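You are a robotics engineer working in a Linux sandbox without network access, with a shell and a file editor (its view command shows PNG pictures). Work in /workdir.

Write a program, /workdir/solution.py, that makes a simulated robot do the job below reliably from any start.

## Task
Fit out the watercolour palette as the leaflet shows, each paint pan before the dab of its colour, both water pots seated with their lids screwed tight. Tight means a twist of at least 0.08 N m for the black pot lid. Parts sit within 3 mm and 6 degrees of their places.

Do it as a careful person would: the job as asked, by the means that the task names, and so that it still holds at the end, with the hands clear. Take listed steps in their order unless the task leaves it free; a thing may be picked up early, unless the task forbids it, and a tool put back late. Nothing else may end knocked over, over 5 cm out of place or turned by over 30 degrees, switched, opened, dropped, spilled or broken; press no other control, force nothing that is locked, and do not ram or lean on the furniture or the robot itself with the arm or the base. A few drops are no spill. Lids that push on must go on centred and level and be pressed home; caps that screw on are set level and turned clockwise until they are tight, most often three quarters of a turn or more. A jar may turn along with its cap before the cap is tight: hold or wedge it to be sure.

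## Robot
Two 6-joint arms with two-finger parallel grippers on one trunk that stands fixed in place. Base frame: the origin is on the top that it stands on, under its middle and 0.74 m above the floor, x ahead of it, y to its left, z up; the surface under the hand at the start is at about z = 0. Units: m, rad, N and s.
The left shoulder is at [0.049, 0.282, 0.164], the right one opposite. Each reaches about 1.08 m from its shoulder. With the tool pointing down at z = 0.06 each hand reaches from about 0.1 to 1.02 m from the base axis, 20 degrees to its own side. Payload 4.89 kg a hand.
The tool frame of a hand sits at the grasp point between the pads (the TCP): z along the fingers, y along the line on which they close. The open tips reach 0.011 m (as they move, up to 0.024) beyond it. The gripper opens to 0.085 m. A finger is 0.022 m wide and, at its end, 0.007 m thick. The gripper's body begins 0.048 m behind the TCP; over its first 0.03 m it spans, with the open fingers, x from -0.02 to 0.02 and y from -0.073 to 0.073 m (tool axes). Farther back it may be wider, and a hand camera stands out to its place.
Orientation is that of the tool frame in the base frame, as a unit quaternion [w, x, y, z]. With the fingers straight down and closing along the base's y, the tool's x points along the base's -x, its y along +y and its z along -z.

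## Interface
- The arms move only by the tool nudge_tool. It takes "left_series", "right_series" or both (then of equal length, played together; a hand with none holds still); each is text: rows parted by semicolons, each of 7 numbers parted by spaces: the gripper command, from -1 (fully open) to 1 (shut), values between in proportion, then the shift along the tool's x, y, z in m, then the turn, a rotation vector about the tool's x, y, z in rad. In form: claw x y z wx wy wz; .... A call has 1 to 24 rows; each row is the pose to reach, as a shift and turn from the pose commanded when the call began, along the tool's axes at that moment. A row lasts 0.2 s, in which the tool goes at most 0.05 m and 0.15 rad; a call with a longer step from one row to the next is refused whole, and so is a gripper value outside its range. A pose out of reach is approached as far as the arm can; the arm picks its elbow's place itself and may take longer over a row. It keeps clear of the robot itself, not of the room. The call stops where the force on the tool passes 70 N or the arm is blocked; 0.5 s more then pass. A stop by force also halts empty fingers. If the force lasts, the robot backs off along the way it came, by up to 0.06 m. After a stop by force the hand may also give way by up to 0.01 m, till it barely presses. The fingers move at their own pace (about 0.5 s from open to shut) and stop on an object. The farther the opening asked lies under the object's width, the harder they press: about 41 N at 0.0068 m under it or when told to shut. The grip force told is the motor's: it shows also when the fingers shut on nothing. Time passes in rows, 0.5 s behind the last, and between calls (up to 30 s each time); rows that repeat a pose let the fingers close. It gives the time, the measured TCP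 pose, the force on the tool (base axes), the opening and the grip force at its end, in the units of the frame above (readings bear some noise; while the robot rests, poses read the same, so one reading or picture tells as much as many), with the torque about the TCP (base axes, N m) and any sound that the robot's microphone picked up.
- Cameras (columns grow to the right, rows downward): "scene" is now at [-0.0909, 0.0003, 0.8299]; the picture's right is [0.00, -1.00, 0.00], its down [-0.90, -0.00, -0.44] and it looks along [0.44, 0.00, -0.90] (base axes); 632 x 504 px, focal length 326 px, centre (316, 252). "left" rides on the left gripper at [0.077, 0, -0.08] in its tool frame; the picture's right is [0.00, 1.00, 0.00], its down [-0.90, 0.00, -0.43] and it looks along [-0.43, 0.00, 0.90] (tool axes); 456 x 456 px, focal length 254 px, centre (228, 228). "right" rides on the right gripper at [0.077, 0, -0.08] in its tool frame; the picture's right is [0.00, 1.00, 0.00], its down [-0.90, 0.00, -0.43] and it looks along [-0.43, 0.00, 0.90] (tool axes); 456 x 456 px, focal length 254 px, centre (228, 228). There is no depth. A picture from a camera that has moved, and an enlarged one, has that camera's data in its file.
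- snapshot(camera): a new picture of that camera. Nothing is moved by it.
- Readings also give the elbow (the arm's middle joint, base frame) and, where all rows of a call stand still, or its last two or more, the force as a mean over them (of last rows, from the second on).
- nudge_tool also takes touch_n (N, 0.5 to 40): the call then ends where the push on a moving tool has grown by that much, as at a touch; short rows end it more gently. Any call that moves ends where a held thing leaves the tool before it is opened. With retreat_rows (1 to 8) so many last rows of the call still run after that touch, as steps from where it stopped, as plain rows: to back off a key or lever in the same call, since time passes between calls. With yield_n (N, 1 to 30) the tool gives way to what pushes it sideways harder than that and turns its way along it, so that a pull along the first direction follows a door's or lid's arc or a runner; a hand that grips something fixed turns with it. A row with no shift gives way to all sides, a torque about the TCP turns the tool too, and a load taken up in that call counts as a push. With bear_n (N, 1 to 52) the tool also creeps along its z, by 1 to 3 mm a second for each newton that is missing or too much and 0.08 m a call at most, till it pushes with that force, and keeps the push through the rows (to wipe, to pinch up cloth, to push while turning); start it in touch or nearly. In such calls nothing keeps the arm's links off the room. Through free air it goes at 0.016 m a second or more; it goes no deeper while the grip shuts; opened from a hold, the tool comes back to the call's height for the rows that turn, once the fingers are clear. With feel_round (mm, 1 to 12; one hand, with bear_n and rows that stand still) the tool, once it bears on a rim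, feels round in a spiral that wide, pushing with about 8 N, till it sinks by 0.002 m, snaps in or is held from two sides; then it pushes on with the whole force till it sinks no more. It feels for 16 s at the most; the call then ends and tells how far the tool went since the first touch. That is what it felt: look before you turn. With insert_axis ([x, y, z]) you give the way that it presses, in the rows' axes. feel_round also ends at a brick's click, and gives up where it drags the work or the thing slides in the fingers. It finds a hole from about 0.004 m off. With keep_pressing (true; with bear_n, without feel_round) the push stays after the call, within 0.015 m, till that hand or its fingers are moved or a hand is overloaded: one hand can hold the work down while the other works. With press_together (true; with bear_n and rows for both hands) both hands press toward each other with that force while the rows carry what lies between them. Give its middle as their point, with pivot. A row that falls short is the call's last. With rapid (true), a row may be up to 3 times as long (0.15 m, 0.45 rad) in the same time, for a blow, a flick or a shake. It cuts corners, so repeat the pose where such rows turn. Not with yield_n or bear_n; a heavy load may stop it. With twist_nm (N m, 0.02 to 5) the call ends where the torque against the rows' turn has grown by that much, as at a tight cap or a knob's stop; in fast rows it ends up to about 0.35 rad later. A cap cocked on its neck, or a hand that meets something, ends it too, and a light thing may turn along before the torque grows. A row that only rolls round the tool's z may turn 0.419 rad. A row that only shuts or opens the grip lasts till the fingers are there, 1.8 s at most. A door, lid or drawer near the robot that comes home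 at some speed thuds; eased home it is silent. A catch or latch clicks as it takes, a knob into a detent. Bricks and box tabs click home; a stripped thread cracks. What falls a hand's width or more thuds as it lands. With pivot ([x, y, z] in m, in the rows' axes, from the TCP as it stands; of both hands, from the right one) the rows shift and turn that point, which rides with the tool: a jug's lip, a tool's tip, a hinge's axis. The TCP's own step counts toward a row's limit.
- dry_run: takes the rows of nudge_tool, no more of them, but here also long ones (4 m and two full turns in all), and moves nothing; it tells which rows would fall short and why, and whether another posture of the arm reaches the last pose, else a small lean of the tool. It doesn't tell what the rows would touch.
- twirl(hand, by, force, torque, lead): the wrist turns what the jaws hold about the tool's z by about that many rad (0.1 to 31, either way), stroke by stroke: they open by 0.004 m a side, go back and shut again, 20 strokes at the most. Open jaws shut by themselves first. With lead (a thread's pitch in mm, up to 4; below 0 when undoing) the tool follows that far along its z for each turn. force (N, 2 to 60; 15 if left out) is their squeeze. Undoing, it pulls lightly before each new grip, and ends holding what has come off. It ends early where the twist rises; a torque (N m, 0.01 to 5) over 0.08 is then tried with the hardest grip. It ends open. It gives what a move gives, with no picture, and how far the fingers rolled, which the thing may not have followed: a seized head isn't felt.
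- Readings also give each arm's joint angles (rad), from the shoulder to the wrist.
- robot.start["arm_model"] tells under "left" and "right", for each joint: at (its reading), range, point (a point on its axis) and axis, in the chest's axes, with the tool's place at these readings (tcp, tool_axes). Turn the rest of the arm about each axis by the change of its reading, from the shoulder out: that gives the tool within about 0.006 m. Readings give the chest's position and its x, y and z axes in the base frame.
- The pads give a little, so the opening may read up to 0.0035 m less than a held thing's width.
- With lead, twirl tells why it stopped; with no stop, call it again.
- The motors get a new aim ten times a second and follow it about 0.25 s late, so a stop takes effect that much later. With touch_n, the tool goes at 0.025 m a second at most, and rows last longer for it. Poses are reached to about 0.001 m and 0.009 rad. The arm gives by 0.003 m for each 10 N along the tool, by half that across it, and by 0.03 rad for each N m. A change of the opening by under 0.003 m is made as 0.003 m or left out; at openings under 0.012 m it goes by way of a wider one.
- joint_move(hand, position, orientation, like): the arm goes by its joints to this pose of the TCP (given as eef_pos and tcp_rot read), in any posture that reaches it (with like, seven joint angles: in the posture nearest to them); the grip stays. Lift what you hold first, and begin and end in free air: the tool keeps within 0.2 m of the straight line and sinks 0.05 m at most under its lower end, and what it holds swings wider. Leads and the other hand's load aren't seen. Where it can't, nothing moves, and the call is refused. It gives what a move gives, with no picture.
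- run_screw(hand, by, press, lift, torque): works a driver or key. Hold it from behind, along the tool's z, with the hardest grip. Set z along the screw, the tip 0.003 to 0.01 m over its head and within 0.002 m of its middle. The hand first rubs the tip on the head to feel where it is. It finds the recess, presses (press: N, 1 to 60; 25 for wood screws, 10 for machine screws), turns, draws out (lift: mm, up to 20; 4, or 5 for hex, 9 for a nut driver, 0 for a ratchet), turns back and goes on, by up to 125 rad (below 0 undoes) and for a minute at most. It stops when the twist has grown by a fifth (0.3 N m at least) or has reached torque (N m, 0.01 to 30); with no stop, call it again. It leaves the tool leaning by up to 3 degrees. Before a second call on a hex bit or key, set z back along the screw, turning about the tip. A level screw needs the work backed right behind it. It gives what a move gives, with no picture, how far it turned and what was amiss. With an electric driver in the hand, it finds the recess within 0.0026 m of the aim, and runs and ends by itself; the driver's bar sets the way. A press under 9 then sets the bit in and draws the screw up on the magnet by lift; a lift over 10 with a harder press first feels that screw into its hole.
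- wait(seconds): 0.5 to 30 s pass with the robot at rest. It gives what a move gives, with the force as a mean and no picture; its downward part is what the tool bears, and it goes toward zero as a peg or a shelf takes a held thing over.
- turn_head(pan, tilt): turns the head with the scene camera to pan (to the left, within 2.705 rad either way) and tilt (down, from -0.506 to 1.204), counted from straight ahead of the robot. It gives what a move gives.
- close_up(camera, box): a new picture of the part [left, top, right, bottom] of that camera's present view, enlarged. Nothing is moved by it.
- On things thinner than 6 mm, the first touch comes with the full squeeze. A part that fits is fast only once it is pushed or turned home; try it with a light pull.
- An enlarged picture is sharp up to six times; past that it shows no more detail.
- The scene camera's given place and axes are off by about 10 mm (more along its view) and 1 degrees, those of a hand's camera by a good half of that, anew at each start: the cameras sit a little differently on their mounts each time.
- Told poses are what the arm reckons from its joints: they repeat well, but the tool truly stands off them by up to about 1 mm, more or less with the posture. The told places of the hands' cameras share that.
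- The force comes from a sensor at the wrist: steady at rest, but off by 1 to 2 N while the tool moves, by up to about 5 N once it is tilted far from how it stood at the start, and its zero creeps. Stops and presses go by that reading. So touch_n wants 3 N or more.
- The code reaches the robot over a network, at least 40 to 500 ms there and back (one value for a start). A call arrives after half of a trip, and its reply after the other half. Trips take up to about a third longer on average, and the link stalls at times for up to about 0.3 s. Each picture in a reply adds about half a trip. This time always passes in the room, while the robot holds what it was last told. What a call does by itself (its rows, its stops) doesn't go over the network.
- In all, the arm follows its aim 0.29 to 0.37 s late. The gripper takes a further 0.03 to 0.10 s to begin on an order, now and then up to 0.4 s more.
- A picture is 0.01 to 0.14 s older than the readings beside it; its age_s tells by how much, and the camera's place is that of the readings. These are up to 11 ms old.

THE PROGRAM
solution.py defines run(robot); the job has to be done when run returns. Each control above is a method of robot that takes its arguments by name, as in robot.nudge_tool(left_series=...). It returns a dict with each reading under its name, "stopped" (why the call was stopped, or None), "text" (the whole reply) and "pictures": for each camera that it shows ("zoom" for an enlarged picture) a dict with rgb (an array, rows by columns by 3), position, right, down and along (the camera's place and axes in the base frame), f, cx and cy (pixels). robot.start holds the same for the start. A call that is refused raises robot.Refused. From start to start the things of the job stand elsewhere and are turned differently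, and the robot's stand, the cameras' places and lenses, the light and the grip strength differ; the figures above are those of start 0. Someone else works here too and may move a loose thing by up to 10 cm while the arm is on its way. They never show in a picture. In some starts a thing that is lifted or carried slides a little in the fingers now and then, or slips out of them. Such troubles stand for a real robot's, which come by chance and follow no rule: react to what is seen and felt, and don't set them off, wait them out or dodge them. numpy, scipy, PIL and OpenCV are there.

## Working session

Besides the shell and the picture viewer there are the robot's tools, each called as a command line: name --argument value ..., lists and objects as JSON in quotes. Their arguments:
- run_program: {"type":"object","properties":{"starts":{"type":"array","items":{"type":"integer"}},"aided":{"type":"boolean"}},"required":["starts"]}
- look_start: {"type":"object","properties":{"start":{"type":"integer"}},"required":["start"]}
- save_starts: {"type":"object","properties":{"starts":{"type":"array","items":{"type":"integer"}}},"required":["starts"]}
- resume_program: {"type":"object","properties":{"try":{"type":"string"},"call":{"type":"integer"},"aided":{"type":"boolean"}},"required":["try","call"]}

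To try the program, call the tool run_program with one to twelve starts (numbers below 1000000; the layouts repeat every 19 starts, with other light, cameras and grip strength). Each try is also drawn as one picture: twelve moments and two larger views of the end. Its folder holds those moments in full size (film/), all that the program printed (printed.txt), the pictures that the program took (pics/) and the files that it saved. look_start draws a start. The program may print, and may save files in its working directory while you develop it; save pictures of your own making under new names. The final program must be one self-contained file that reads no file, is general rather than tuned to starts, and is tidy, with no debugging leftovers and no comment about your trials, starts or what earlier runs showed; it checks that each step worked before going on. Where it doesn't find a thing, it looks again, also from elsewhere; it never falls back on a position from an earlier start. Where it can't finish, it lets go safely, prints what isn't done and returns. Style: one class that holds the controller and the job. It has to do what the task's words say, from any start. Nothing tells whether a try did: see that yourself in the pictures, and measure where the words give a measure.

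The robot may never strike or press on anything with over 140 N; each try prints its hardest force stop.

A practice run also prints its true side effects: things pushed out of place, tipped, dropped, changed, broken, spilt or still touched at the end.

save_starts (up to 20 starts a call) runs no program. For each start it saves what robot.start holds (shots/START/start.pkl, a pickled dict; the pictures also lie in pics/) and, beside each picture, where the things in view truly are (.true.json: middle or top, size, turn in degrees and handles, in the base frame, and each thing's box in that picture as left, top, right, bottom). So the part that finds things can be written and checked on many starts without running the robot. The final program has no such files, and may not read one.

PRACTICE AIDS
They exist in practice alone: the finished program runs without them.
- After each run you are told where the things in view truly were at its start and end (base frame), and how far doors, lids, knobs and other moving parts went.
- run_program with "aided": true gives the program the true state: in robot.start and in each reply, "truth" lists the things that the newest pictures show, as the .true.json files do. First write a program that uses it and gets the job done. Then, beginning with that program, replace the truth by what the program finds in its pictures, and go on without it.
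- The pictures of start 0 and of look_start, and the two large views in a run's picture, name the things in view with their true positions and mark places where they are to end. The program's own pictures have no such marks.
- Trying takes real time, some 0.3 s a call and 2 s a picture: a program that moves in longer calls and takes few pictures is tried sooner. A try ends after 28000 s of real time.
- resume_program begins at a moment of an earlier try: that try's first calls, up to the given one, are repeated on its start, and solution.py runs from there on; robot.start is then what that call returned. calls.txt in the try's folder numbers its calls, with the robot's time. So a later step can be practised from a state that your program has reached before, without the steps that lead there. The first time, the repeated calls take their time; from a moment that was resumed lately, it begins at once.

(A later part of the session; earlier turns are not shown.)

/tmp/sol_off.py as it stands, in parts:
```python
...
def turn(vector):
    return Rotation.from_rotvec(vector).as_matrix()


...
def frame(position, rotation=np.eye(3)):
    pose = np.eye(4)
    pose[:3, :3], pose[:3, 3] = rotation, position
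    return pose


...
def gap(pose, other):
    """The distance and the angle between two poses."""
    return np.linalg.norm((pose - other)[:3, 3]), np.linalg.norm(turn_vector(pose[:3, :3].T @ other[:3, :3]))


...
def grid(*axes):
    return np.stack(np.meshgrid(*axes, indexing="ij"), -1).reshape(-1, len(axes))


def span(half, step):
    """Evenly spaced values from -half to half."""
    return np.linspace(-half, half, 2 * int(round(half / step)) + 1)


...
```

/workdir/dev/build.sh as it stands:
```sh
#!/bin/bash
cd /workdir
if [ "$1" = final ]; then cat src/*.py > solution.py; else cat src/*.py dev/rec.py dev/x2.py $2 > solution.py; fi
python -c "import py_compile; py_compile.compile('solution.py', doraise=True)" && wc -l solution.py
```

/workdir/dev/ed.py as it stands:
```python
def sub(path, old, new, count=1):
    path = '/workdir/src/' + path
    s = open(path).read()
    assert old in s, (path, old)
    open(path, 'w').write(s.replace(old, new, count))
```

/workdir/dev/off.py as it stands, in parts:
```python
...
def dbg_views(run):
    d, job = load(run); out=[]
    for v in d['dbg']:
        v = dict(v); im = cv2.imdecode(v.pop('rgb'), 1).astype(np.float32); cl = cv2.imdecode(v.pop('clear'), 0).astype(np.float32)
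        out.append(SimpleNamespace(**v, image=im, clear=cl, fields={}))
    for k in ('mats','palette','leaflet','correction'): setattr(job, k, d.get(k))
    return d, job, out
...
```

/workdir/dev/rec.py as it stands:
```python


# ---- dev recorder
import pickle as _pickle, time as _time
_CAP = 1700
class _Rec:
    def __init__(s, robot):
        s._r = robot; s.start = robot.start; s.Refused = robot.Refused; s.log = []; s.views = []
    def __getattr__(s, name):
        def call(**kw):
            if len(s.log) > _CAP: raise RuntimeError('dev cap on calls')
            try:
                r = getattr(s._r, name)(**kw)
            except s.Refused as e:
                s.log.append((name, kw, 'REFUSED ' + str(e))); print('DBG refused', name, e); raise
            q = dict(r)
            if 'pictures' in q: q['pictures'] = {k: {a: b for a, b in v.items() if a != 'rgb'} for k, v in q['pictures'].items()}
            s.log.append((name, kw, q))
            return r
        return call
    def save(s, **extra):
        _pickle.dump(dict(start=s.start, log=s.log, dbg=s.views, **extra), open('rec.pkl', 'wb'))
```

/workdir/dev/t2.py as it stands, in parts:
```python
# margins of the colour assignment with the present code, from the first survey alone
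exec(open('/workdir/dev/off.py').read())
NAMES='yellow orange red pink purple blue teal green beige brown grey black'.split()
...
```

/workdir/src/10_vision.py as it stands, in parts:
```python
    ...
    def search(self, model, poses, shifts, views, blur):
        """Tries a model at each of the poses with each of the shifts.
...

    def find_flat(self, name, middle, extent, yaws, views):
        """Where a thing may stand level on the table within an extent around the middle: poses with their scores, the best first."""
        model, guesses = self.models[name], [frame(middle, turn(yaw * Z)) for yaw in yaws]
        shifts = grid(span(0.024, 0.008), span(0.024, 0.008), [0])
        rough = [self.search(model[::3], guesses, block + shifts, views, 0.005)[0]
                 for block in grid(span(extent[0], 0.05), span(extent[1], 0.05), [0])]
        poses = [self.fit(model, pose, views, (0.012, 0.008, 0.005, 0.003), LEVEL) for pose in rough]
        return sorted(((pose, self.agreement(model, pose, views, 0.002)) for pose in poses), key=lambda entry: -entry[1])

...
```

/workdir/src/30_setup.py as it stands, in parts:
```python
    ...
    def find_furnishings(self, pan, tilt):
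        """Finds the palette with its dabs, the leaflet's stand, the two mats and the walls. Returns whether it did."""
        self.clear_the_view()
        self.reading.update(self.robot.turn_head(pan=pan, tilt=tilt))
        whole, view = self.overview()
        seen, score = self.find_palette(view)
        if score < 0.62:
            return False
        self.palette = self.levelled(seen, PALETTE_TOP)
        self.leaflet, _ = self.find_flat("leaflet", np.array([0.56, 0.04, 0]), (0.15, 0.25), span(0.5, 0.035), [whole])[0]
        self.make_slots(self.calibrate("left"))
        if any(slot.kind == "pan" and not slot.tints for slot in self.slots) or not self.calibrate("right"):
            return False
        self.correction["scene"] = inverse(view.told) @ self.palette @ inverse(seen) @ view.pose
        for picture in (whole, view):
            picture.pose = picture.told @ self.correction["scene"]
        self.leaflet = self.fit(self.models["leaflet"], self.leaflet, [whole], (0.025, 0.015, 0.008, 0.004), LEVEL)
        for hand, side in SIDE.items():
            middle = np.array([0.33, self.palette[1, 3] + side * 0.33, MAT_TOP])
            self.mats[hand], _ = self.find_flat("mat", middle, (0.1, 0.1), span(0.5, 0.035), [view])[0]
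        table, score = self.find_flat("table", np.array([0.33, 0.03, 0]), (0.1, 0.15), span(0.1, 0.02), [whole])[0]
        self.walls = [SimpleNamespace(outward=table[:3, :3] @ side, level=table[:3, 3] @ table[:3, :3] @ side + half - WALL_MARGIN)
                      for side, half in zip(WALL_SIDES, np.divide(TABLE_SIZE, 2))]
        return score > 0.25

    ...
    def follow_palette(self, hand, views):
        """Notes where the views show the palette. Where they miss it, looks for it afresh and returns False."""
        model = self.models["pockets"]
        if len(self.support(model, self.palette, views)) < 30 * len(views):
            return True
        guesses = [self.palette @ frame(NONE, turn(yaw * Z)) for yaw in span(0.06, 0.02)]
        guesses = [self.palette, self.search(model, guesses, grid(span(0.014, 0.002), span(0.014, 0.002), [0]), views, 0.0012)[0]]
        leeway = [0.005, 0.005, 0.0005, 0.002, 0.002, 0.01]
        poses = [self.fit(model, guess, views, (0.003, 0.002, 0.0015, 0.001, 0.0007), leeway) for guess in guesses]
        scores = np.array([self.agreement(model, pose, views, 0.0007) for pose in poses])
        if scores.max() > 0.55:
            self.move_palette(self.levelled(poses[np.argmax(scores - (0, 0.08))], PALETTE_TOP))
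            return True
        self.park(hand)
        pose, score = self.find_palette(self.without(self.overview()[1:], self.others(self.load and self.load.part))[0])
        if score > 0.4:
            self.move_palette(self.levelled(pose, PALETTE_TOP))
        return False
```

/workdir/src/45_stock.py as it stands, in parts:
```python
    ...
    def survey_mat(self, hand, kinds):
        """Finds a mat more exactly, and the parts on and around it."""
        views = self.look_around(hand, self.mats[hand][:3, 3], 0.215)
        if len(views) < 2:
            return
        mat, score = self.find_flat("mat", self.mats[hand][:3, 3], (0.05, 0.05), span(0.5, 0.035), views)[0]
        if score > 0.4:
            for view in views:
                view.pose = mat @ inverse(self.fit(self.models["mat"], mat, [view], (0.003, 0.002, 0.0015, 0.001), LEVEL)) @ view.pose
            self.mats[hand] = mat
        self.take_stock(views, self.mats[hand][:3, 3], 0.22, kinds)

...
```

View /tmp/v.png

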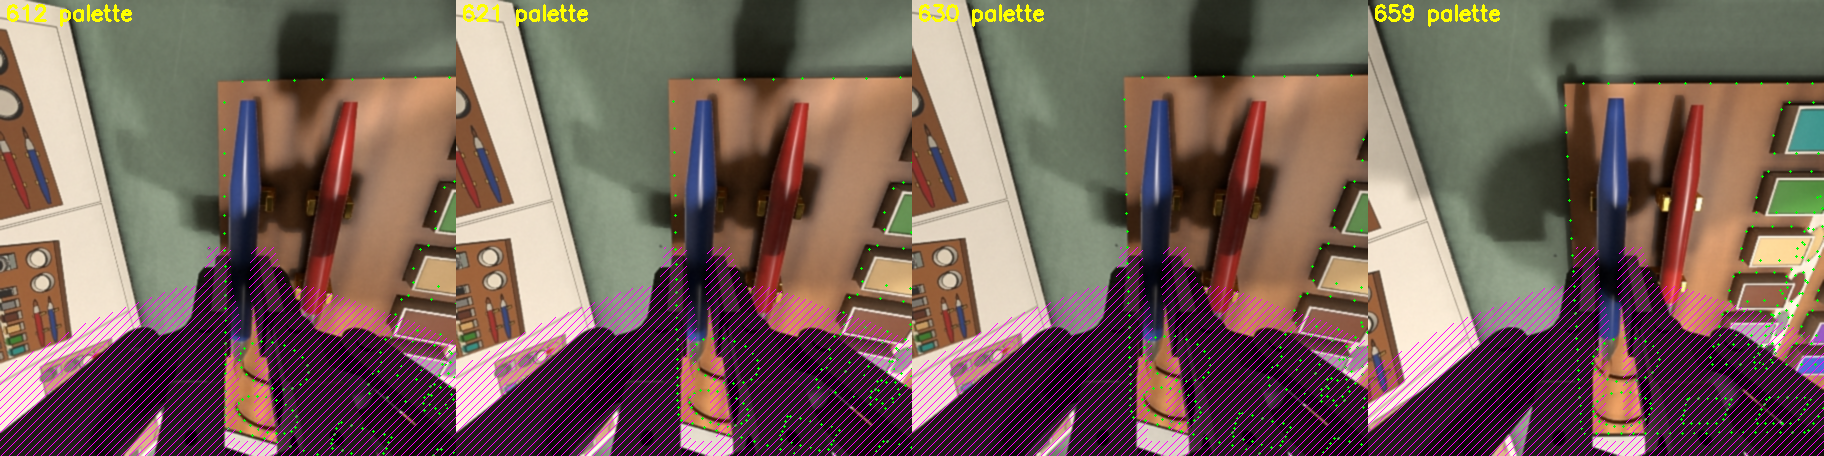

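```bash
cd /workdir && export OMP_NUM_THREADS=1 OPENBLAS_NUM_THREADS=1 && cat > /tmp/e.py <<'E'
exec(open('/workdir/dev/ed.py').read())
sub('10_vision.py','''    def find_flat(self, name, middle, extent, yaws, views):
        """Where a thing may stand level on the table within an extent around the middle: poses with their scores, the best first."""
        model, guesses = self.models[name], [frame(middle, turn(yaw * Z)) for yaw in yaws]
        shifts = grid(span(0.024, 0.008), span(0.024, 0.008), [0])
        rough = [self.search(model[::3], guesses, block + shifts, views, 0.005)[0]
                 for block in grid(span(extent[0], 0.05), span(extent[1], 0.05), [0])]
''','''    def find_flat(self, name, middle, extent, yaws, views, pitch=0.05):
        """Where a thing may stand level on the table within an extent around the middle.

        Returns a pose with its score for each square of a grid, the best first.
        """
        model, guesses = self.models[name], [frame(middle, turn(yaw * Z)) for yaw in yaws]
        shifts = grid(span(0.48 * pitch, 0.008), span(0.48 * pitch, 0.008), [0])
        rough = [self.search(model[::3], guesses, square + shifts, views, 0.005)[0]
                 for square in grid(span(extent[0], pitch), span(extent[1], pitch), [0])]
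''')
sub('30_setup.py','''self.find_flat("mat", middle, (0.1, 0.1), span(0.5, 0.035), [view])[0]''','''self.find_flat("mat", middle, (0.1, 0.1), span(0.5, 0.035), [view], 0.02)[0]''')
sub('30_setup.py','''< 30 * len(views)''','''< 45 * len(views)''')
sub('45_stock.py','''(0.05, 0.05), span(0.5, 0.035), views)[0]
        if score > 0.4:''','''(0.06, 0.06), span(0.5, 0.035), views, 0.02)[0]
        if score > 0.6:''')
E
python /tmp/e.py; cat > /tmp/t.py <<'E'
exec(open('/workdir/dev/off.py').read())
rng=np.random.default_rng(0)
for run in sorted(glob.glob('runs/027_*'))+sorted(glob.glob('runs/026_*')):
    d, job, vs = dbg_views(run)
    st=[v for v in vs if v.tag=='stock']; out=[]
    for hand,views in (('right',st[:3]),('left',st[3:6])):
        if any(v.camera!=hand for v in views): continue
        for v in views: v.pose=v.told@job.correction[hand]
        for k in range(2):
            t=time.process_time()
            res=job.find_flat('mat',job.mats[hand][:3,3]+np.r_[rng.uniform(-0.04,0.04,2),0],(0.06,0.06),span(0.5,0.035),views,0.02)
            other=max([s for p,s in res if gap(p,res[0][0])[0]>0.004])
            out.append(f"{gap(res[0][0],job.mats[hand])[0]*1000:.1f} {res[0][1]:.2f}/{other:.2f}")
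    print(run[5:],out,round(time.process_time()-t,1))
E
python /tmp/t.py
```

```text
027_start125 ['0.0 0.90/0.60', '0.0 0.90/0.53', '0.0 0.88/0.51', '0.0 0.88/0.52'] 1.6
027_start127 ['0.0 0.84/0.52', '0.2 0.84/0.57', '0.0 0.92/0.55', '0.0 0.92/0.55'] 1.6
027_start130 ['0.0 0.89/0.58', '0.0 0.89/0.54', '0.0 0.89/0.54', '0.0 0.89/0.54'] 1.9
027_start131 ['0.0 0.90/0.54', '0.0 0.90/0.59', '0.4 0.86/0.53', '0.0 0.86/0.54'] 1.8
027_start132 ['0.0 0.96/0.58', '0.0 0.96/0.61', '0.0 0.86/0.49', '0.0 0.86/0.49'] 2.0
027_start133 ['0.0 0.88/0.54', '0.0 0.88/0.54', '0.0 0.89/0.55', '0.0 0.89/0.56'] 2.0
027_start134 ['0.0 0.88/0.55', '0.0 0.88/0.61', '0.0 0.84/0.57', '0.0 0.84/0.58'] 1.6
027_start135 ['0.0 0.93/0.58', '0.0 0.93/0.59', '0.0 0.89/0.56', '0.0 0.89/0.56'] 1.7
027_start136 ['0.0 0.88/0.56', '0.0 0.88/0.57', '0.0 0.90/0.55', '0.0 0.90/0.55'] 2.0
027_start137 ['0.0 0.87/0.58', '0.0 0.87/0.55', '0.1 0.86/0.49', '0.1 0.86/0.49'] 1.9
026_start120 ['0.0 0.94/0.62', '0.0 0.94/0.61', '0.0 0.89/0.55', '0.0 0.89/0.55'] 1.7
026_start121 ['0.0 0.92/0.57', '0.0 0.92/0.66', '0.0 0.87/0.52', '0.0 0.87/0.51'] 1.9
026_start122 ['0.0 0.92/0.57', '0.0 0.92/0.68', '0.0 0.91/0.53', '0.0 0.91/0.57'] 1.9
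026_start123 ['0.0 0.93/0.56', '0.0 0.93/0.60', '0.0 0.90/0.50', '0.0 0.90/0.51'] 2.2
026_start124 ['0.0 0.92/0.57', '0.0 0.92/0.61', '0.0 0.90/0.53', '0.0 0.90/0.53'] 1.9
026_start125 ['0.0 0.89/0.56', '0.0 0.89/0.64', '0.0 0.88/0.53', '0.0 0.88/0.51'] 1.9
026_start126 ['0.0 0.89/0.56', '0.0 0.89/0.59', '0.0 0.86/0.54', '0.0 0.86/0.52'] 2.1
026_start127 ['1.2 0.84/0.53', '1.2 0.83/0.57', '0.2 0.92/0.58', '0.2 0.92/0.55'] 2.0
026_start128 ['0.0 0.85/0.56', '0.0 0.85/0.54', '0.0 0.95/0.52', '0.3 0.96/0.53'] 2.1
026_start129 ['0.0 0.93/0.57', '0.0 0.93/0.57', '0.0 0.91/0.62', '0.0 0.91/0.59'] 1.8
```

```bash
cd /workdir && sed -i 's/        if score > 0.6:\n//' src/45_stock.py && python - <<'E'
exec(open('/workdir/dev/ed.py').read())
sub('45_stock.py','        if score > 0.6:','        if score > 0.7:')
E
dev/build.sh
```

```text
1890 solution.py
```

run_program --starts '[138,139,140,141,142,143,144,145,146,147,148,149]' --aided true

```text
start 138: the program ran to its end; ended at 1006 s after 717 calls; force stops 0; side effects: none; picture: runs/028_start138/film.png
truly, at the start (base frame, m): studio palette middle [0.29, -0.022, 0.018], turned -86.0 degrees; yellow paint pan middle [0.479, 0.174, 0.017], turned 128.0 degrees; orange paint pan middle [0.484, 0.269, 0.017], turned 168.0 degrees; red paint pan middle [0.38, 0.402, 0.017], turned 88.0 degrees; pink paint pan middle [0.463, 0.42, 0.017], turned 167.0 degrees; purple paint pan middle [0.347, 0.254, 0.017], turned 88.0 degrees; teal paint pan middle [0.289, 0.267, 0.017], turned 161.0 degrees; green paint pan middle [0.42, 0.148, 0.008], turned 90.0 degrees; beige paint pan middle [0.363, 0.342, 0.017], turned -36.0 degrees; brown paint pan middle [0.317, 0.17, 0.017], turned -132.0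 degrees; grey paint pan middle [0.526, 0.403, 0.011], turned 162.0 degrees; black paint pan middle [0.428, 0.361, 0.017], turned -95.0 degrees; square water pot middle [0.451, -0.338, 0.028], turned 80.0 degrees; white mixing dish middle [0.465, -0.439, 0.017], turned -45.0 degrees; square water pot middle [0.325, -0.335, 0.028], turned -75.0 degrees; white mixing dish middle [0.213, -0.46, 0.018], turned 50.0 degrees
truly, at the end (base frame, m): studio palette middle [0.289, -0.022, 0.018], turned -86.0 degrees; yellow paint pan middle [0.353, 0.111, 0.023], turned 94.0 degrees; orange paint pan middle [0.355, 0.078, 0.023], turned 94.0 degrees; red paint pan middle [0.357, 0.045, 0.023], turned -86.0 degrees; pink paint pan middle [0.359, 0.012, 0.023], turned 93.0 degrees; purple paint pan middle [0.362, -0.021, 0.023], turned 94.0 degrees; blue paint pan middle [0.364, -0.054, 0.023], turned 94.0 degrees; teal paint pan middle [0.293, 0.107, 0.023], turned 94.0 degrees; green paint pan middle [0.295, 0.074, 0.023], turned 94.0 degrees; beige paint pan middle [0.297, 0.041, 0.023], turned -86.0 degrees; brown paint pan middle [0.3, 0.008, 0.023], turned 94.0 degrees; grey paint pan middle [0.302, -0.025, 0.023], turned 94.0 degrees; black paint pan middle [0.304, -0.057, 0.023], turned 94.0 degrees; square water pot middle [0.301, -0.133, 0.03], turned 93.0 degrees; white mixing dish middle [0.224, -0.136, 0.024], turned 20.0 degrees; square water pot middle [0.37, -0.128, 0.03], turned -87.0 degrees
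tries [3, 2, 2, 2, 2, 3, 2, 2, 2, 2, 3, 2, 2, 2, 2, 2, 2, 2, 2, 2]
The palette is fitted out.
cpu 56

start 139: the program ran to its end; ended at 924 s after 715 calls; force stops 0; side effects: none; picture: runs/028_start139/film.png
truly, at the start (base frame, m): studio palette middle [0.301, 0.028, 0.018], turned -91.0 degrees; yellow paint pan middle [0.456, 0.388, 0.017], turned -107.0 degrees; orange paint pan middle [0.307, 0.216, 0.017], turned -154.0 degrees; red paint pan middle [0.41, 0.464, 0.017], turned 40.0 degrees; purple paint pan middle [0.412, 0.274, 0.017], turned 100.0 degrees; blue paint pan middle [0.319, 0.293, 0.017], turned -47.0 degrees; teal paint pan middle [0.442, 0.338, 0.017], turned -82.0 degrees; brown paint pan middle [0.364, 0.47, 0.017], turned 16.0 degrees; grey paint pan middle [0.444, 0.227, 0.017], turned -32.0 degrees; black paint pan middle [0.513, 0.359, 0.013], turned 35.0 degrees; square water pot middle [0.306, -0.193, 0.028], turned 13.0 degrees; white mixing dish middle [0.422, -0.372, 0.018], turned 23.0 degrees; square water pot middle [0.455, -0.274, 0.028], turned 30.0 degrees; white mixing dish middle [0.33, -0.386, 0.018], turned -140.0 degrees; red watercolour brush middle [0.204, -0.263, 0.023], turned -92.0 degrees; blue watercolour brush middle [0.253, -0.279, 0.023], turned -92.0 degrees
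truly, at the end (base frame, m): studio palette middle [0.302, 0.028, 0.018], turned -91.0 degrees; yellow paint pan middle [0.376, 0.155, 0.023], turned 89.0 degrees; orange paint pan middle [0.376, 0.122, 0.023], turned 89.0 degrees; red paint pan middle [0.375, 0.089, 0.023], turned -91.0 degrees; pink paint pan middle [0.375, 0.056, 0.023], turned 89.0 degrees; purple paint pan middle [0.374, 0.023, 0.023], turned 89.0 degrees; blue paint pan middle [0.374, -0.01, 0.023], turned -91.0 degrees; teal paint pan middle [0.316, 0.156, 0.023], turned 89.0 degrees; green paint pan middle [0.316, 0.124, 0.023], turned 89.0 degrees; beige paint pan middle [0.315, 0.09, 0.023], turned 89.0 degrees; brown paint pan middle [0.315, 0.057, 0.023], turned -91.0 degrees; grey paint pan middle [0.314, 0.024, 0.023], turned -91.0 degrees; black paint pan middle [0.314, -0.009, 0.023], turned -91.0 degrees; square water pot middle [0.374, -0.085, 0.03], turned -2.0 degrees; white mixing dish middle [0.229, -0.08, 0.024], turned 82.0 degrees; square water pot middle [0.304, -0.083, 0.03], turned -2.0 degrees
tries [3, 2, 2, 2, 2, 2, 2, 3, 2, 2, 2, 2, 2, 2, 2, 2, 2, 2, 2, 3]
The palette is fitted out.
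cpu 54

start 140: the program ran to its end; ended at 928 s after 688 calls; force stops 0; side effects: none; picture: runs/028_start140/film.png
truly, at the start (base frame, m): studio palette middle [0.306, -0.025, 0.018], turned -13.0 degrees; yellow paint pan middle [0.334, 0.377, 0.017], turned -79.0 degrees; orange paint pan middle [0.476, 0.24, 0.017], turned 122.0 degrees; red paint pan middle [0.476, 0.34, 0.017], turned 70.0 degrees; pink paint pan middle [0.482, 0.154, 0.011], turned -91.0 degrees; purple paint pan middle [0.345, 0.316, 0.017], turned -70.0 degrees; blue paint pan middle [0.315, 0.229, 0.017], turned -67.0 degrees; teal paint pan middle [0.45, 0.431, 0.014], turned 16.0 degrees; green paint pan middle [0.405, 0.345, 0.017], turned -88.0 degrees; beige paint pan middle [0.195, 0.306, 0.014], turned -52.0 degrees; brown paint pan middle [0.397, 0.424, 0.017], turned 77.0 degrees; grey paint pan middle [0.281, 0.419, 0.017], turned 106.0 degrees; black paint pan middle [0.4, 0.201, 0.017], turned -119.0 degrees; square water pot middle [0.399, -0.35, 0.028], turned 15.0 degrees; white mixing dish middle [0.481, -0.417, 0.018], turned -40.0 degrees; square water pot middle [0.46, -0.329, 0.028], turned 74.0 degrees
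truly, at the end (base frame, m): studio palette middle [0.306, -0.025, 0.018], turned -13.0 degrees; yellow paint pan middle [0.196, 0.073, 0.023], turned 167.0 degrees; orange paint pan middle [0.228, 0.066, 0.023], turned 167.0 degrees; red paint pan middle [0.26, 0.058, 0.023], turned -13.0 degrees; pink paint pan middle [0.293, 0.051, 0.023], turned -13.0 degrees; purple paint pan middle [0.325, 0.044, 0.023], turned -12.0 degrees; blue paint pan middle [0.357, 0.037, 0.023], turned -12.0 degrees; teal paint pan middle [0.183, 0.014, 0.023], turned -13.0 degrees; green paint pan middle [0.215, 0.007, 0.023], turned 167.0 degrees; beige paint pan middle [0.248, 0.0, 0.023], turned -13.0 degrees; brown paint pan middle [0.28, -0.007, 0.023], turned -13.0 degrees; grey paint pan middle [0.312, -0.014, 0.023], turned 167.0 degrees; black paint pan middle [0.344, -0.022, 0.023], turned 168.0 degrees; square water pot middle [0.416, -0.046, 0.03], turned -14.0 degrees; white mixing dish middle [0.333, -0.105, 0.024], turned 5.0 degrees; square water pot middle [0.431, 0.023, 0.03], turned 166.0 degrees
tries [2, 2, 2, 2, 2, 2, 2, 2, 3, 2, 3, 2, 2, 2, 2, 2, 2, 2, 2, 2]
The palette is fitted out.
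cpu 53

start 141: the program ran to its end; ended at 1104 s after 741 calls; force stops 0; side effects: none; picture: runs/028_start141/film.png
truly, at the start (base frame, m): studio palette middle [0.328, -0.011, 0.018], turned 176.0 degrees; yellow paint pan middle [0.322, 0.368, 0.017], turned -8.0 degrees; orange paint pan middle [0.417, 0.203, 0.017], turned 89.0 degrees; red paint pan middle [0.507, 0.311, 0.013], turned -32.0 degrees; pink paint pan middle [0.4, 0.425, 0.017], turned 141.0 degrees; purple paint pan middle [0.321, 0.422, 0.017], turned 101.0 degrees; blue paint pan middle [0.258, 0.41, 0.017], turned 110.0 degrees; teal paint pan middle [0.52, 0.269, 0.011], turned -32.0 degrees; green paint pan middle [0.19, 0.229, 0.014], turned 43.0 degrees; beige paint pan middle [0.295, 0.201, 0.017], turned 55.0 degrees; brown paint pan middle [0.207, 0.352, 0.017], turned 91.0 degrees; grey paint pan middle [0.392, 0.333, 0.017], turned -123.0 degrees; black paint pan middle [0.272, 0.254, 0.017], turned 93.0 degrees; square water pot middle [0.243, -0.193, 0.028], turned -100.0 degrees; white mixing dish middle [0.39, -0.185, 0.018], turned -180.0 degrees; square water pot middle [0.204, -0.399, 0.028], turned -77.0 degrees
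truly, at the end (base frame, m): studio palette middle [0.328, -0.01, 0.018], turned 176.0 degrees; yellow paint pan middle [0.451, -0.09, 0.023], turned -3.0 degrees; orange paint pan middle [0.419, -0.088, 0.023], turned 176.0 degrees; red paint pan middle [0.386, -0.086, 0.023], turned -4.0 degrees; pink paint pan middle [0.353, -0.084, 0.023], turned 176.0 degrees; purple paint pan middle [0.32, -0.082, 0.023], turned -4.0 degrees; blue paint pan middle [0.287, -0.08, 0.023], turned 177.0 degrees; teal paint pan middle [0.455, -0.031, 0.023], turned -4.0 degrees; green paint pan middle [0.422, -0.028, 0.023], turned 176.0 degrees; beige paint pan middle [0.39, -0.026, 0.023], turned -3.0 degrees; brown paint pan middle [0.356, -0.024, 0.023], turned 176.0 degrees; grey paint pan middle [0.324, -0.022, 0.023], turned 176.0 degrees; black paint pan middle [0.291, -0.02, 0.023], turned 177.0 degrees; square water pot middle [0.212, -0.077, 0.03], turned -94.0 degrees; white mixing dish middle [0.289, 0.065, 0.024], turned -155.0 degrees; square water pot middle [0.216, -0.007, 0.03], turned 175.0 degrees
tries [4, 2, 2, 2, 2, 3, 2, 3, 2, 3, 2, 2, 2, 2, 2, 2, 2, 2, 2, 2]
The palette is fitted out.
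cpu 116

start 142: the program ran to its end; ended at 951 s after 758 calls; force stops 0; side effects: none; picture: runs/028_start142/film.png
truly, at the start (base frame, m): studio palette middle [0.32, -0.029, 0.018], turned 167.0 degrees; yellow paint pan middle [0.265, 0.275, 0.017], turned -174.0 degrees; orange paint pan middle [0.389, 0.306, 0.017], turned -13.0 degrees; red paint pan middle [0.436, 0.359, 0.017], turned 173.0 degrees; pink paint pan middle [0.232, 0.198, 0.017], turned 139.0 degrees; purple paint pan middle [0.223, 0.383, 0.017], turned 78.0 degrees; blue paint pan middle [0.194, 0.325, 0.014], turned 128.0 degrees; teal paint pan middle [0.366, 0.172, 0.017], turned -47.0 degrees; green paint pan middle [0.396, 0.431, 0.014], turned 164.0 degrees; beige paint pan middle [0.324, 0.303, 0.017], turned -106.0 degrees; brown paint pan middle [0.281, 0.41, 0.017], turned -159.0 degrees; grey paint pan middle [0.451, 0.148, 0.008], turned -87.0 degrees; black paint pan middle [0.295, 0.368, 0.017], turned 88.0 degrees; square water pot middle [0.427, -0.381, 0.028], turned 111.0 degrees; white mixing dish middle [0.317, -0.255, 0.018], turned -102.0 degrees; square water pot middle [0.206, -0.214, 0.028], turned 8.0 degrees
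truly, at the end (base frame, m): studio palette middle [0.32, -0.029, 0.018], turned 167.0 degrees; yellow paint pan middle [0.429, -0.128, 0.023], turned 168.0 degrees; orange paint pan middle [0.397, -0.12, 0.023], turned -13.0 degrees; red paint pan middle [0.364, -0.113, 0.023], turned 167.0 degrees; pink paint pan middle [0.332, -0.106, 0.023], turned 167.0 degrees; purple paint pan middle [0.3, -0.098, 0.023], turned -13.0 degrees; blue paint pan middle [0.267, -0.091, 0.023], turned 167.0 degrees; teal paint pan middle [0.442, -0.069, 0.023], turned -13.0 degrees; green paint pan middle [0.409, -0.062, 0.023], turned 167.0 degrees; beige paint pan middle [0.378, -0.055, 0.023], turned 167.0 degrees; brown paint pan middle [0.345, -0.047, 0.023], turned 167.0 degrees; grey paint pan middle [0.313, -0.04, 0.023], turned -13.0 degrees; black paint pan middle [0.281, -0.033, 0.023], turned -13.0 degrees; square water pot middle [0.21, -0.008, 0.03], turned 166.0 degrees; white mixing dish middle [0.293, 0.051, 0.024], turned -50.0 degrees; square water pot middle [0.194, -0.077, 0.03], turned -13.0 degrees
tries [2, 2, 2, 2, 3, 3, 2, 2, 2, 3, 2, 2, 2, 2, 2, 2, 2, 2, 4, 2]
The palette is fitted out.
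cpu 60

start 143: the program ran to its end; ended at 998 s after 712 calls; force stops 0; side effects: none; picture: runs/028_start143/film.png
truly, at the start (base frame, m): studio palette middle [0.318, 0.085, 0.018], turned -90.0 degrees; orange paint pan middle [0.346, 0.502, 0.017], turned -22.0 degrees; red paint pan middle [0.369, 0.45, 0.017], turned -128.0 degrees; pink paint pan middle [0.272, 0.283, 0.017], turned -115.0 degrees; blue paint pan middle [0.318, 0.336, 0.017], turned 75.0 degrees; teal paint pan middle [0.413, 0.432, 0.017], turned -175.0 degrees; green paint pan middle [0.354, 0.284, 0.017], turned -141.0 degrees; beige paint pan middle [0.433, 0.387, 0.017], turned 4.0 degrees; brown paint pan middle [0.421, 0.533, 0.017], turned 44.0 degrees; grey paint pan middle [0.407, 0.321, 0.017], turned 126.0 degrees; black paint pan middle [0.503, 0.384, 0.013], turned -28.0 degrees; square water pot middle [0.438, -0.187, 0.028], turned -149.0 degrees; white mixing dish middle [0.453, -0.36, 0.017], turned 4.0 degrees; square water pot middle [0.394, -0.252, 0.028], turned -149.0 degrees; white mixing dish middle [0.333, -0.31, 0.018], turned -88.0 degrees; red watercolour brush middle [0.2, -0.225, 0.023], turned -88.0 degrees
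truly, at the end (base frame, m): studio palette middle [0.316, 0.083, 0.018], turned -90.0 degrees; yellow paint pan middle [0.388, 0.211, 0.023], turned 90.0 degrees; orange paint pan middle [0.388, 0.178, 0.023], turned -90.0 degrees; red paint pan middle [0.388, 0.145, 0.023], turned 90.0 degrees; pink paint pan middle [0.388, 0.112, 0.023], turned 90.0 degrees; purple paint pan middle [0.388, 0.079, 0.023], turned -90.0 degrees; blue paint pan middle [0.388, 0.046, 0.023], turned -90.0 degrees; teal paint pan middle [0.328, 0.211, 0.023], turned 90.0 degrees; green paint pan middle [0.328, 0.178, 0.023], turned 90.0 degrees; beige paint pan middle [0.328, 0.145, 0.023], turned -90.0 degrees; brown paint pan middle [0.328, 0.112, 0.023], turned -90.0 degrees; grey paint pan middle [0.328, 0.079, 0.023], turned 90.0 degrees; black paint pan middle [0.328, 0.046, 0.023], turned -90.0 degrees; square water pot middle [0.39, -0.029, 0.03], turned 180.0 degrees; white mixing dish middle [0.244, -0.027, 0.024], turned 154.0 degrees; square water pot middle [0.32, -0.029, 0.03], turned 180.0 degrees
tries [2, 2, 2, 2, 3, 2, 2, 2, 2, 2, 2, 2, 2, 2, 2, 2, 2, 2, 2, 3]
The palette is fitted out.
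cpu 59

start 144: the program ran to its end; ended at 1030 s after 670 calls; force stops 0; side effects: none; picture: runs/028_start144/film.png
truly, at the start (base frame, m): studio palette middle [0.256, -0.023, 0.018], turned -87.0 degrees; yellow paint pan middle [0.455, 0.409, 0.017], turned 35.0 degrees; orange paint pan middle [0.432, 0.161, 0.015], turned 36.0 degrees; red paint pan middle [0.451, 0.243, 0.017], turned 168.0 degrees; pink paint pan middle [0.292, 0.216, 0.017], turned 59.0 degrees; purple paint pan middle [0.231, 0.325, 0.017], turned 110.0 degrees; teal paint pan middle [0.515, 0.309, 0.013], turned -126.0 degrees; green paint pan middle [0.383, 0.437, 0.013], turned -138.0 degrees; beige paint pan middle [0.401, 0.341, 0.017], turned 86.0 degrees; brown paint pan middle [0.316, 0.167, 0.017], turned 88.0 degrees; grey paint pan middle [0.35, 0.359, 0.017], turned 149.0 degrees; black paint pan middle [0.281, 0.36, 0.017], turned -41.0 degrees; square water pot middle [0.477, -0.228, 0.028], turned 87.0 degrees; white mixing dish middle [0.505, -0.392, 0.018], turned 35.0 degrees; square water pot middle [0.447, -0.303, 0.028], turned 64.0 degrees; white mixing dish middle [0.36, -0.443, 0.018], turned 33.0 degrees
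truly, at the end (base frame, m): studio palette middle [0.256, -0.023, 0.018], turned -87.0 degrees; yellow paint pan middle [0.321, 0.109, 0.023], turned -87.0 degrees; orange paint pan middle [0.323, 0.076, 0.023], turned -87.0 degrees; red paint pan middle [0.324, 0.043, 0.023], turned 93.0 degrees; pink paint pan middle [0.326, 0.01, 0.023], turned -87.0 degrees; purple paint pan middle [0.328, -0.023, 0.023], turned 93.0 degrees; blue paint pan middle [0.329, -0.056, 0.023], turned -87.0 degrees; teal paint pan middle [0.261, 0.106, 0.023], turned 93.0 degrees; green paint pan middle [0.263, 0.073, 0.023], turned 93.0 degrees; beige paint pan middle [0.264, 0.04, 0.023], turned -87.0 degrees; brown paint pan middle [0.266, 0.007, 0.023], turned 93.0 degrees; grey paint pan middle [0.268, -0.026, 0.023], turned 93.0 degrees; black paint pan middle [0.269, -0.059, 0.023], turned -87.0 degrees; square water pot middle [0.335, -0.131, 0.03], turned 92.0 degrees; white mixing dish middle [0.19, -0.136, 0.024], turned 104.0 degrees; square water pot middle [0.265, -0.134, 0.03], turned 92.0 degrees
tries [2, 2, 2, 2, 3, 3, 2, 2, 2, 2, 2, 2, 2, 2, 2, 2, 2, 2, 2, 2]
The palette is fitted out.
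cpu 53

start 145: the program ran to its end; ended at 1001 s after 758 calls; force stops 0; side effects: none; picture: runs/028_start145/film.png
truly, at the start (base frame, m): studio palette middle [0.318, -0.015, 0.018], turned -90.0 degrees; yellow paint pan middle [0.387, 0.297, 0.017], turned 73.0 degrees; orange paint pan middle [0.467, 0.166, 0.017], turned -31.0 degrees; red paint pan middle [0.207, 0.259, 0.017], turned -83.0 degrees; pink paint pan middle [0.237, 0.165, 0.015], turned -159.0 degrees; purple paint pan middle [0.418, 0.432, 0.014], turned -34.0 degrees; blue paint pan middle [0.272, 0.439, 0.013], turned 158.0 degrees; teal paint pan middle [0.312, 0.307, 0.017], turned -151.0 degrees; green paint pan middle [0.283, 0.257, 0.017], turned 84.0 degrees; beige paint pan middle [0.453, 0.327, 0.017], turned -7.0 degrees; brown paint pan middle [0.36, 0.18, 0.017], turned -44.0 degrees; grey paint pan middle [0.311, 0.39, 0.017], turned 3.0 degrees; black paint pan middle [0.206, 0.437, 0.014], turned -3.0 degrees; square water pot middle [0.442, -0.35, 0.028], turned -47.0 degrees; white mixing dish middle [0.474, -0.431, 0.018], turned 12.0 degrees; square water pot middle [0.189, -0.204, 0.024], turned 103.0 degrees
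truly, at the end (base frame, m): studio palette middle [0.317, -0.015, 0.018], turned -90.0 degrees; yellow paint pan middle [0.389, 0.112, 0.023], turned -90.0 degrees; orange paint pan middle [0.389, 0.079, 0.023], turned -90.0 degrees; red paint pan middle [0.389, 0.046, 0.023], turned -90.0 degrees; pink paint pan middle [0.389, 0.013, 0.023], turned -90.0 degrees; purple paint pan middle [0.389, -0.019, 0.023], turned -90.0 degrees; blue paint pan middle [0.389, -0.053, 0.023], turned 90.0 degrees; teal paint pan middle [0.33, 0.113, 0.023], turned 90.0 degrees; green paint pan middle [0.329, 0.08, 0.023], turned 90.0 degrees; beige paint pan middle [0.33, 0.046, 0.023], turned -90.0 degrees; brown paint pan middle [0.33, 0.013, 0.023], turned -90.0 degrees; grey paint pan middle [0.329, -0.02, 0.023], turned -90.0 degrees; black paint pan middle [0.329, -0.053, 0.023], turned 90.0 degrees; square water pot middle [0.321, -0.127, 0.03], turned 0.0 degrees; white mixing dish middle [0.245, -0.125, 0.024], turned 73.0 degrees; square water pot middle [0.391, -0.127, 0.03], turned 90.0 degrees
tries [2, 2, 2, 3, 2, 2, 2, 2, 2, 2, 2, 5, 2, 2, 2, 2, 2, 2, 3, 2]
The palette is fitted out.
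cpu 107

start 146: the program ran to its end; ended at 1146 s after 774 calls; force stops 0; side effects: none; picture: runs/028_start146/film.png
truly, at the start (base frame, m): studio palette middle [0.379, -0.02, 0.018], turned 88.0 degrees; yellow paint pan middle [0.369, 0.262, 0.017], turned 168.0 degrees; orange paint pan middle [0.487, 0.178, 0.017], turned 121.0 degrees; red paint pan middle [0.398, 0.435, 0.008], turned -97.0 degrees; pink paint pan middle [0.502, 0.291, 0.017], turned -43.0 degrees; purple paint pan middle [0.373, 0.348, 0.017], turned 134.0 degrees; blue paint pan middle [0.318, 0.212, 0.017], turned 123.0 degrees; teal paint pan middle [0.209, 0.434, 0.008], turned -83.0 degrees; green paint pan middle [0.224, 0.384, 0.017], turned -84.0 degrees; beige paint pan middle [0.454, 0.244, 0.017], turned 109.0 degrees; brown paint pan middle [0.499, 0.401, 0.017], turned 139.0 degrees; grey paint pan middle [0.447, 0.305, 0.017], turned 131.0 degrees; black paint pan middle [0.379, 0.205, 0.017], turned 74.0 degrees; square water pot middle [0.465, -0.265, 0.028], turned 61.0 degrees; white mixing dish middle [0.441, -0.461, 0.018], turned -77.0 degrees; square water pot middle [0.312, -0.4, 0.028], turned -179.0 degrees
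truly, at the end (base frame, m): studio palette middle [0.376, -0.02, 0.018], turned 87.0 degrees; yellow paint pan middle [0.298, -0.145, 0.023], turned 87.0 degrees; orange paint pan middle [0.3, -0.112, 0.023], turned 87.0 degrees; red paint pan middle [0.301, -0.079, 0.023], turned 87.0 degrees; pink paint pan middle [0.303, -0.046, 0.023], turned -93.0 degrees; purple paint pan middle [0.304, -0.013, 0.023], turned 87.0 degrees; blue paint pan middle [0.306, 0.02, 0.023], turned 87.0 degrees; teal paint pan middle [0.358, -0.147, 0.023], turned 87.0 degrees; green paint pan middle [0.36, -0.114, 0.023], turned 88.0 degrees; beige paint pan middle [0.361, -0.081, 0.023], turned 87.0 degrees; brown paint pan middle [0.363, -0.048, 0.023], turned 87.0 degrees; grey paint pan middle [0.364, -0.016, 0.023], turned 87.0 degrees; black paint pan middle [0.366, 0.018, 0.023], turned -93.0 degrees; square water pot middle [0.307, 0.095, 0.03], turned 176.0 degrees; white mixing dish middle [0.449, 0.02, 0.024], turned 3.0 degrees; square water pot middle [0.377, 0.092, 0.03], turned -94.0 degrees
tries [2, 2, 2, 2, 2, 2, 3, 3, 3, 2, 2, 2, 3, 2, 2, 2, 2, 2, 3, 2]
The palette is fitted out.
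cpu 60

start 147: the program ran to its end; ended at 920 s after 719 calls; force stops 0; side effects: none; picture: runs/028_start147/film.png
truly, at the start (base frame, m): studio palette middle [0.305, -0.051, 0.018], turned -180.0 degrees; yellow paint pan middle [0.342, 0.442, 0.011], turned 86.0 degrees; orange paint pan middle [0.457, 0.151, 0.011], turned -97.0 degrees; red paint pan middle [0.283, 0.282, 0.017], turned -17.0 degrees; pink paint pan middle [0.408, 0.357, 0.017], turned -163.0 degrees; purple paint pan middle [0.452, 0.373, 0.017], turned -153.0 degrees; blue paint pan middle [0.248, 0.434, 0.014], turned 35.0 degrees; teal paint pan middle [0.224, 0.357, 0.017], turned 103.0 degrees; green paint pan middle [0.319, 0.363, 0.017], turned 124.0 degrees; beige paint pan middle [0.375, 0.203, 0.017], turned 27.0 degrees; brown paint pan middle [0.418, 0.228, 0.017], turned 174.0 degrees; grey paint pan middle [0.469, 0.31, 0.017], turned 133.0 degrees; black paint pan middle [0.179, 0.199, 0.011], turned 164.0 degrees; square water pot middle [0.486, -0.244, 0.028], turned 13.0 degrees; white mixing dish middle [0.474, -0.447, 0.018], turned -115.0 degrees; square water pot middle [0.265, -0.451, 0.028], turned 81.0 degrees
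truly, at the end (base frame, m): studio palette middle [0.304, -0.049, 0.018], turned 180.0 degrees; yellow paint pan middle [0.432, -0.121, 0.023], turned 0.0 degrees; orange paint pan middle [0.398, -0.121, 0.023], turned 0.0 degrees; red paint pan middle [0.366, -0.121, 0.023], turned 0.0 degrees; pink paint pan middle [0.333, -0.121, 0.023], turned 180.0 degrees; purple paint pan middle [0.3, -0.12, 0.023], turned 180.0 degrees; blue paint pan middle [0.266, -0.121, 0.023], turned 180.0 degrees; teal paint pan middle [0.432, -0.062, 0.023], turned 180.0 degrees; green paint pan middle [0.399, -0.061, 0.023], turned 180.0 degrees; beige paint pan middle [0.366, -0.061, 0.023], turned -1.0 degrees; brown paint pan middle [0.333, -0.061, 0.023], turned 180.0 degrees; grey paint pan middle [0.3, -0.061, 0.023], turned 180.0 degrees; black paint pan middle [0.267, -0.061, 0.023], turned 180.0 degrees; square water pot middle [0.191, -0.122, 0.03], turned -2.0 degrees; white mixing dish middle [0.195, 0.025, 0.024], turned -30.0 degrees; square water pot middle [0.192, -0.052, 0.03], turned 178.0 degrees
tries [4, 2, 2, 2, 2, 2, 3, 2, 2, 2, 2, 2, 2, 2, 2, 2, 2, 2, 2, 2]
The palette is fitted out.
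cpu 71

start 148: the program ran to its end; ended at 1078 s after 766 calls; force stops 0; side effects: none; picture: runs/028_start148/film.png
truly, at the start (base frame, m): studio palette middle [0.289, 0.113, 0.018], turned -8.0 degrees; yellow paint pan middle [0.377, 0.453, 0.017], turned -36.0 degrees; orange paint pan middle [0.307, 0.413, 0.017], turned -76.0 degrees; red paint pan middle [0.181, 0.466, 0.017], turned -6.0 degrees; pink paint pan middle [0.459, 0.516, 0.015], turned -118.0 degrees; purple paint pan middle [0.326, 0.515, 0.017], turned 43.0 degrees; blue paint pan middle [0.268, 0.467, 0.017], turned 8.0 degrees; teal paint pan middle [0.176, 0.415, 0.017], turned -42.0 degrees; green paint pan middle [0.161, 0.287, 0.017], turned 52.0 degrees; beige paint pan middle [0.461, 0.412, 0.014], turned 79.0 degrees; brown paint pan middle [0.257, 0.388, 0.017], turned -139.0 degrees; grey paint pan middle [0.395, 0.304, 0.017], turned -4.0 degrees; black paint pan middle [0.226, 0.309, 0.017], turned -74.0 degrees; square water pot middle [0.343, -0.17, 0.028], turned 26.0 degrees; white mixing dish middle [0.362, -0.315, 0.018], turned -92.0 degrees; square water pot middle [0.413, -0.203, 0.028], turned -39.0 degrees
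truly, at the end (base frame, m): studio palette middle [0.289, 0.112, 0.018], turned -8.0 degrees; yellow paint pan middle [0.172, 0.202, 0.023], turned -8.0 degrees; orange paint pan middle [0.205, 0.197, 0.023], turned 171.0 degrees; red paint pan middle [0.238, 0.193, 0.023], turned -9.0 degrees; pink paint pan middle [0.271, 0.188, 0.023], turned 172.0 degrees; purple paint pan middle [0.303, 0.183, 0.023], turned -8.0 degrees; blue paint pan middle [0.336, 0.178, 0.023], turned -8.0 degrees; teal paint pan middle [0.164, 0.143, 0.023], turned -8.0 degrees; green paint pan middle [0.197, 0.138, 0.023], turned -8.0 degrees; beige paint pan middle [0.23, 0.133, 0.023], turned -8.0 degrees; brown paint pan middle [0.262, 0.128, 0.023], turned 172.0 degrees; grey paint pan middle [0.295, 0.124, 0.023], turned -9.0 degrees; black paint pan middle [0.327, 0.119, 0.023], turned -8.0 degrees; square water pot middle [0.411, 0.169, 0.03], turned 81.0 degrees; white mixing dish middle [0.322, 0.034, 0.024], turned -41.0 degrees; square water pot middle [0.4, 0.1, 0.03], turned -9.0 degrees
tries [2, 2, 3, 2, 2, 2, 6, 3, 2, 2, 2, 3, 2, 2, 2, 2, 2, 2, 2, 2]
The palette is fitted out.
cpu 59

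start 149: the program ran to its end; ended at 1093 s after 688 calls; force stops 0; side effects: none; picture: runs/028_start149/film.png
truly, at the start (base frame, m): studio palette middle [0.301, 0.087, 0.018], turned -90.0 degrees; yellow paint pan middle [0.426, 0.462, 0.017], turned 176.0 degrees; orange paint pan middle [0.491, 0.272, 0.017], turned -22.0 degrees; red paint pan middle [0.469, 0.483, 0.017], turned 171.0 degrees; pink paint pan middle [0.396, 0.325, 0.017], turned -49.0 degrees; purple paint pan middle [0.245, 0.311, 0.017], turned -129.0 degrees; green paint pan middle [0.488, 0.386, 0.017], turned 0.0 degrees; beige paint pan middle [0.411, 0.529, 0.016], turned -155.0 degrees; grey paint pan middle [0.218, 0.266, 0.017], turned 109.0 degrees; black paint pan middle [0.293, 0.541, 0.008], turned -91.0 degrees; square water pot middle [0.42, -0.266, 0.028], turned -61.0 degrees; white mixing dish middle [0.294, -0.362, 0.018], turned 165.0 degrees; square water pot middle [0.138, -0.284, 0.025], turned 141.0 degrees; white mixing dish middle [0.443, -0.188, 0.018], turned 42.0 degrees; red watercolour brush middle [0.198, -0.221, 0.023], turned -99.0 degrees; blue watercolour brush middle [0.245, -0.244, 0.023], turned -99.0 degrees
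truly, at the end (base frame, m): studio palette middle [0.301, 0.087, 0.018], turned -90.0 degrees; yellow paint pan middle [0.372, 0.215, 0.023], turned 90.0 degrees; orange paint pan middle [0.372, 0.183, 0.023], turned -90.0 degrees; red paint pan middle [0.372, 0.149, 0.023], turned 90.0 degrees; pink paint pan middle [0.373, 0.116, 0.023], turned -90.0 degrees; purple paint pan middle [0.373, 0.083, 0.023], turned -90.0 degrees; blue paint pan middle [0.373, 0.051, 0.023], turned 90.0 degrees; teal paint pan middle [0.312, 0.215, 0.023], turned 91.0 degrees; green paint pan middle [0.312, 0.182, 0.023], turned -90.0 degrees; beige paint pan middle [0.312, 0.149, 0.023], turned 91.0 degrees; brown paint pan middle [0.312, 0.116, 0.023], turned 90.0 degrees; grey paint pan middle [0.313, 0.083, 0.023], turned 91.0 degrees; black paint pan middle [0.313, 0.05, 0.023], turned 90.0 degrees; square water pot middle [0.376, -0.025, 0.03], turned -91.0 degrees; white mixing dish middle [0.23, -0.024, 0.024], turned -137.0 degrees; square water pot middle [0.306, -0.025, 0.03], turned 89.0 degrees
tries [2, 2, 2, 2, 2, 2, 2, 2, 2, 3, 3, 2, 2, 3, 2, 2, 2, 2, 2, 2]
The palette is fitted out.
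cpu 57
```

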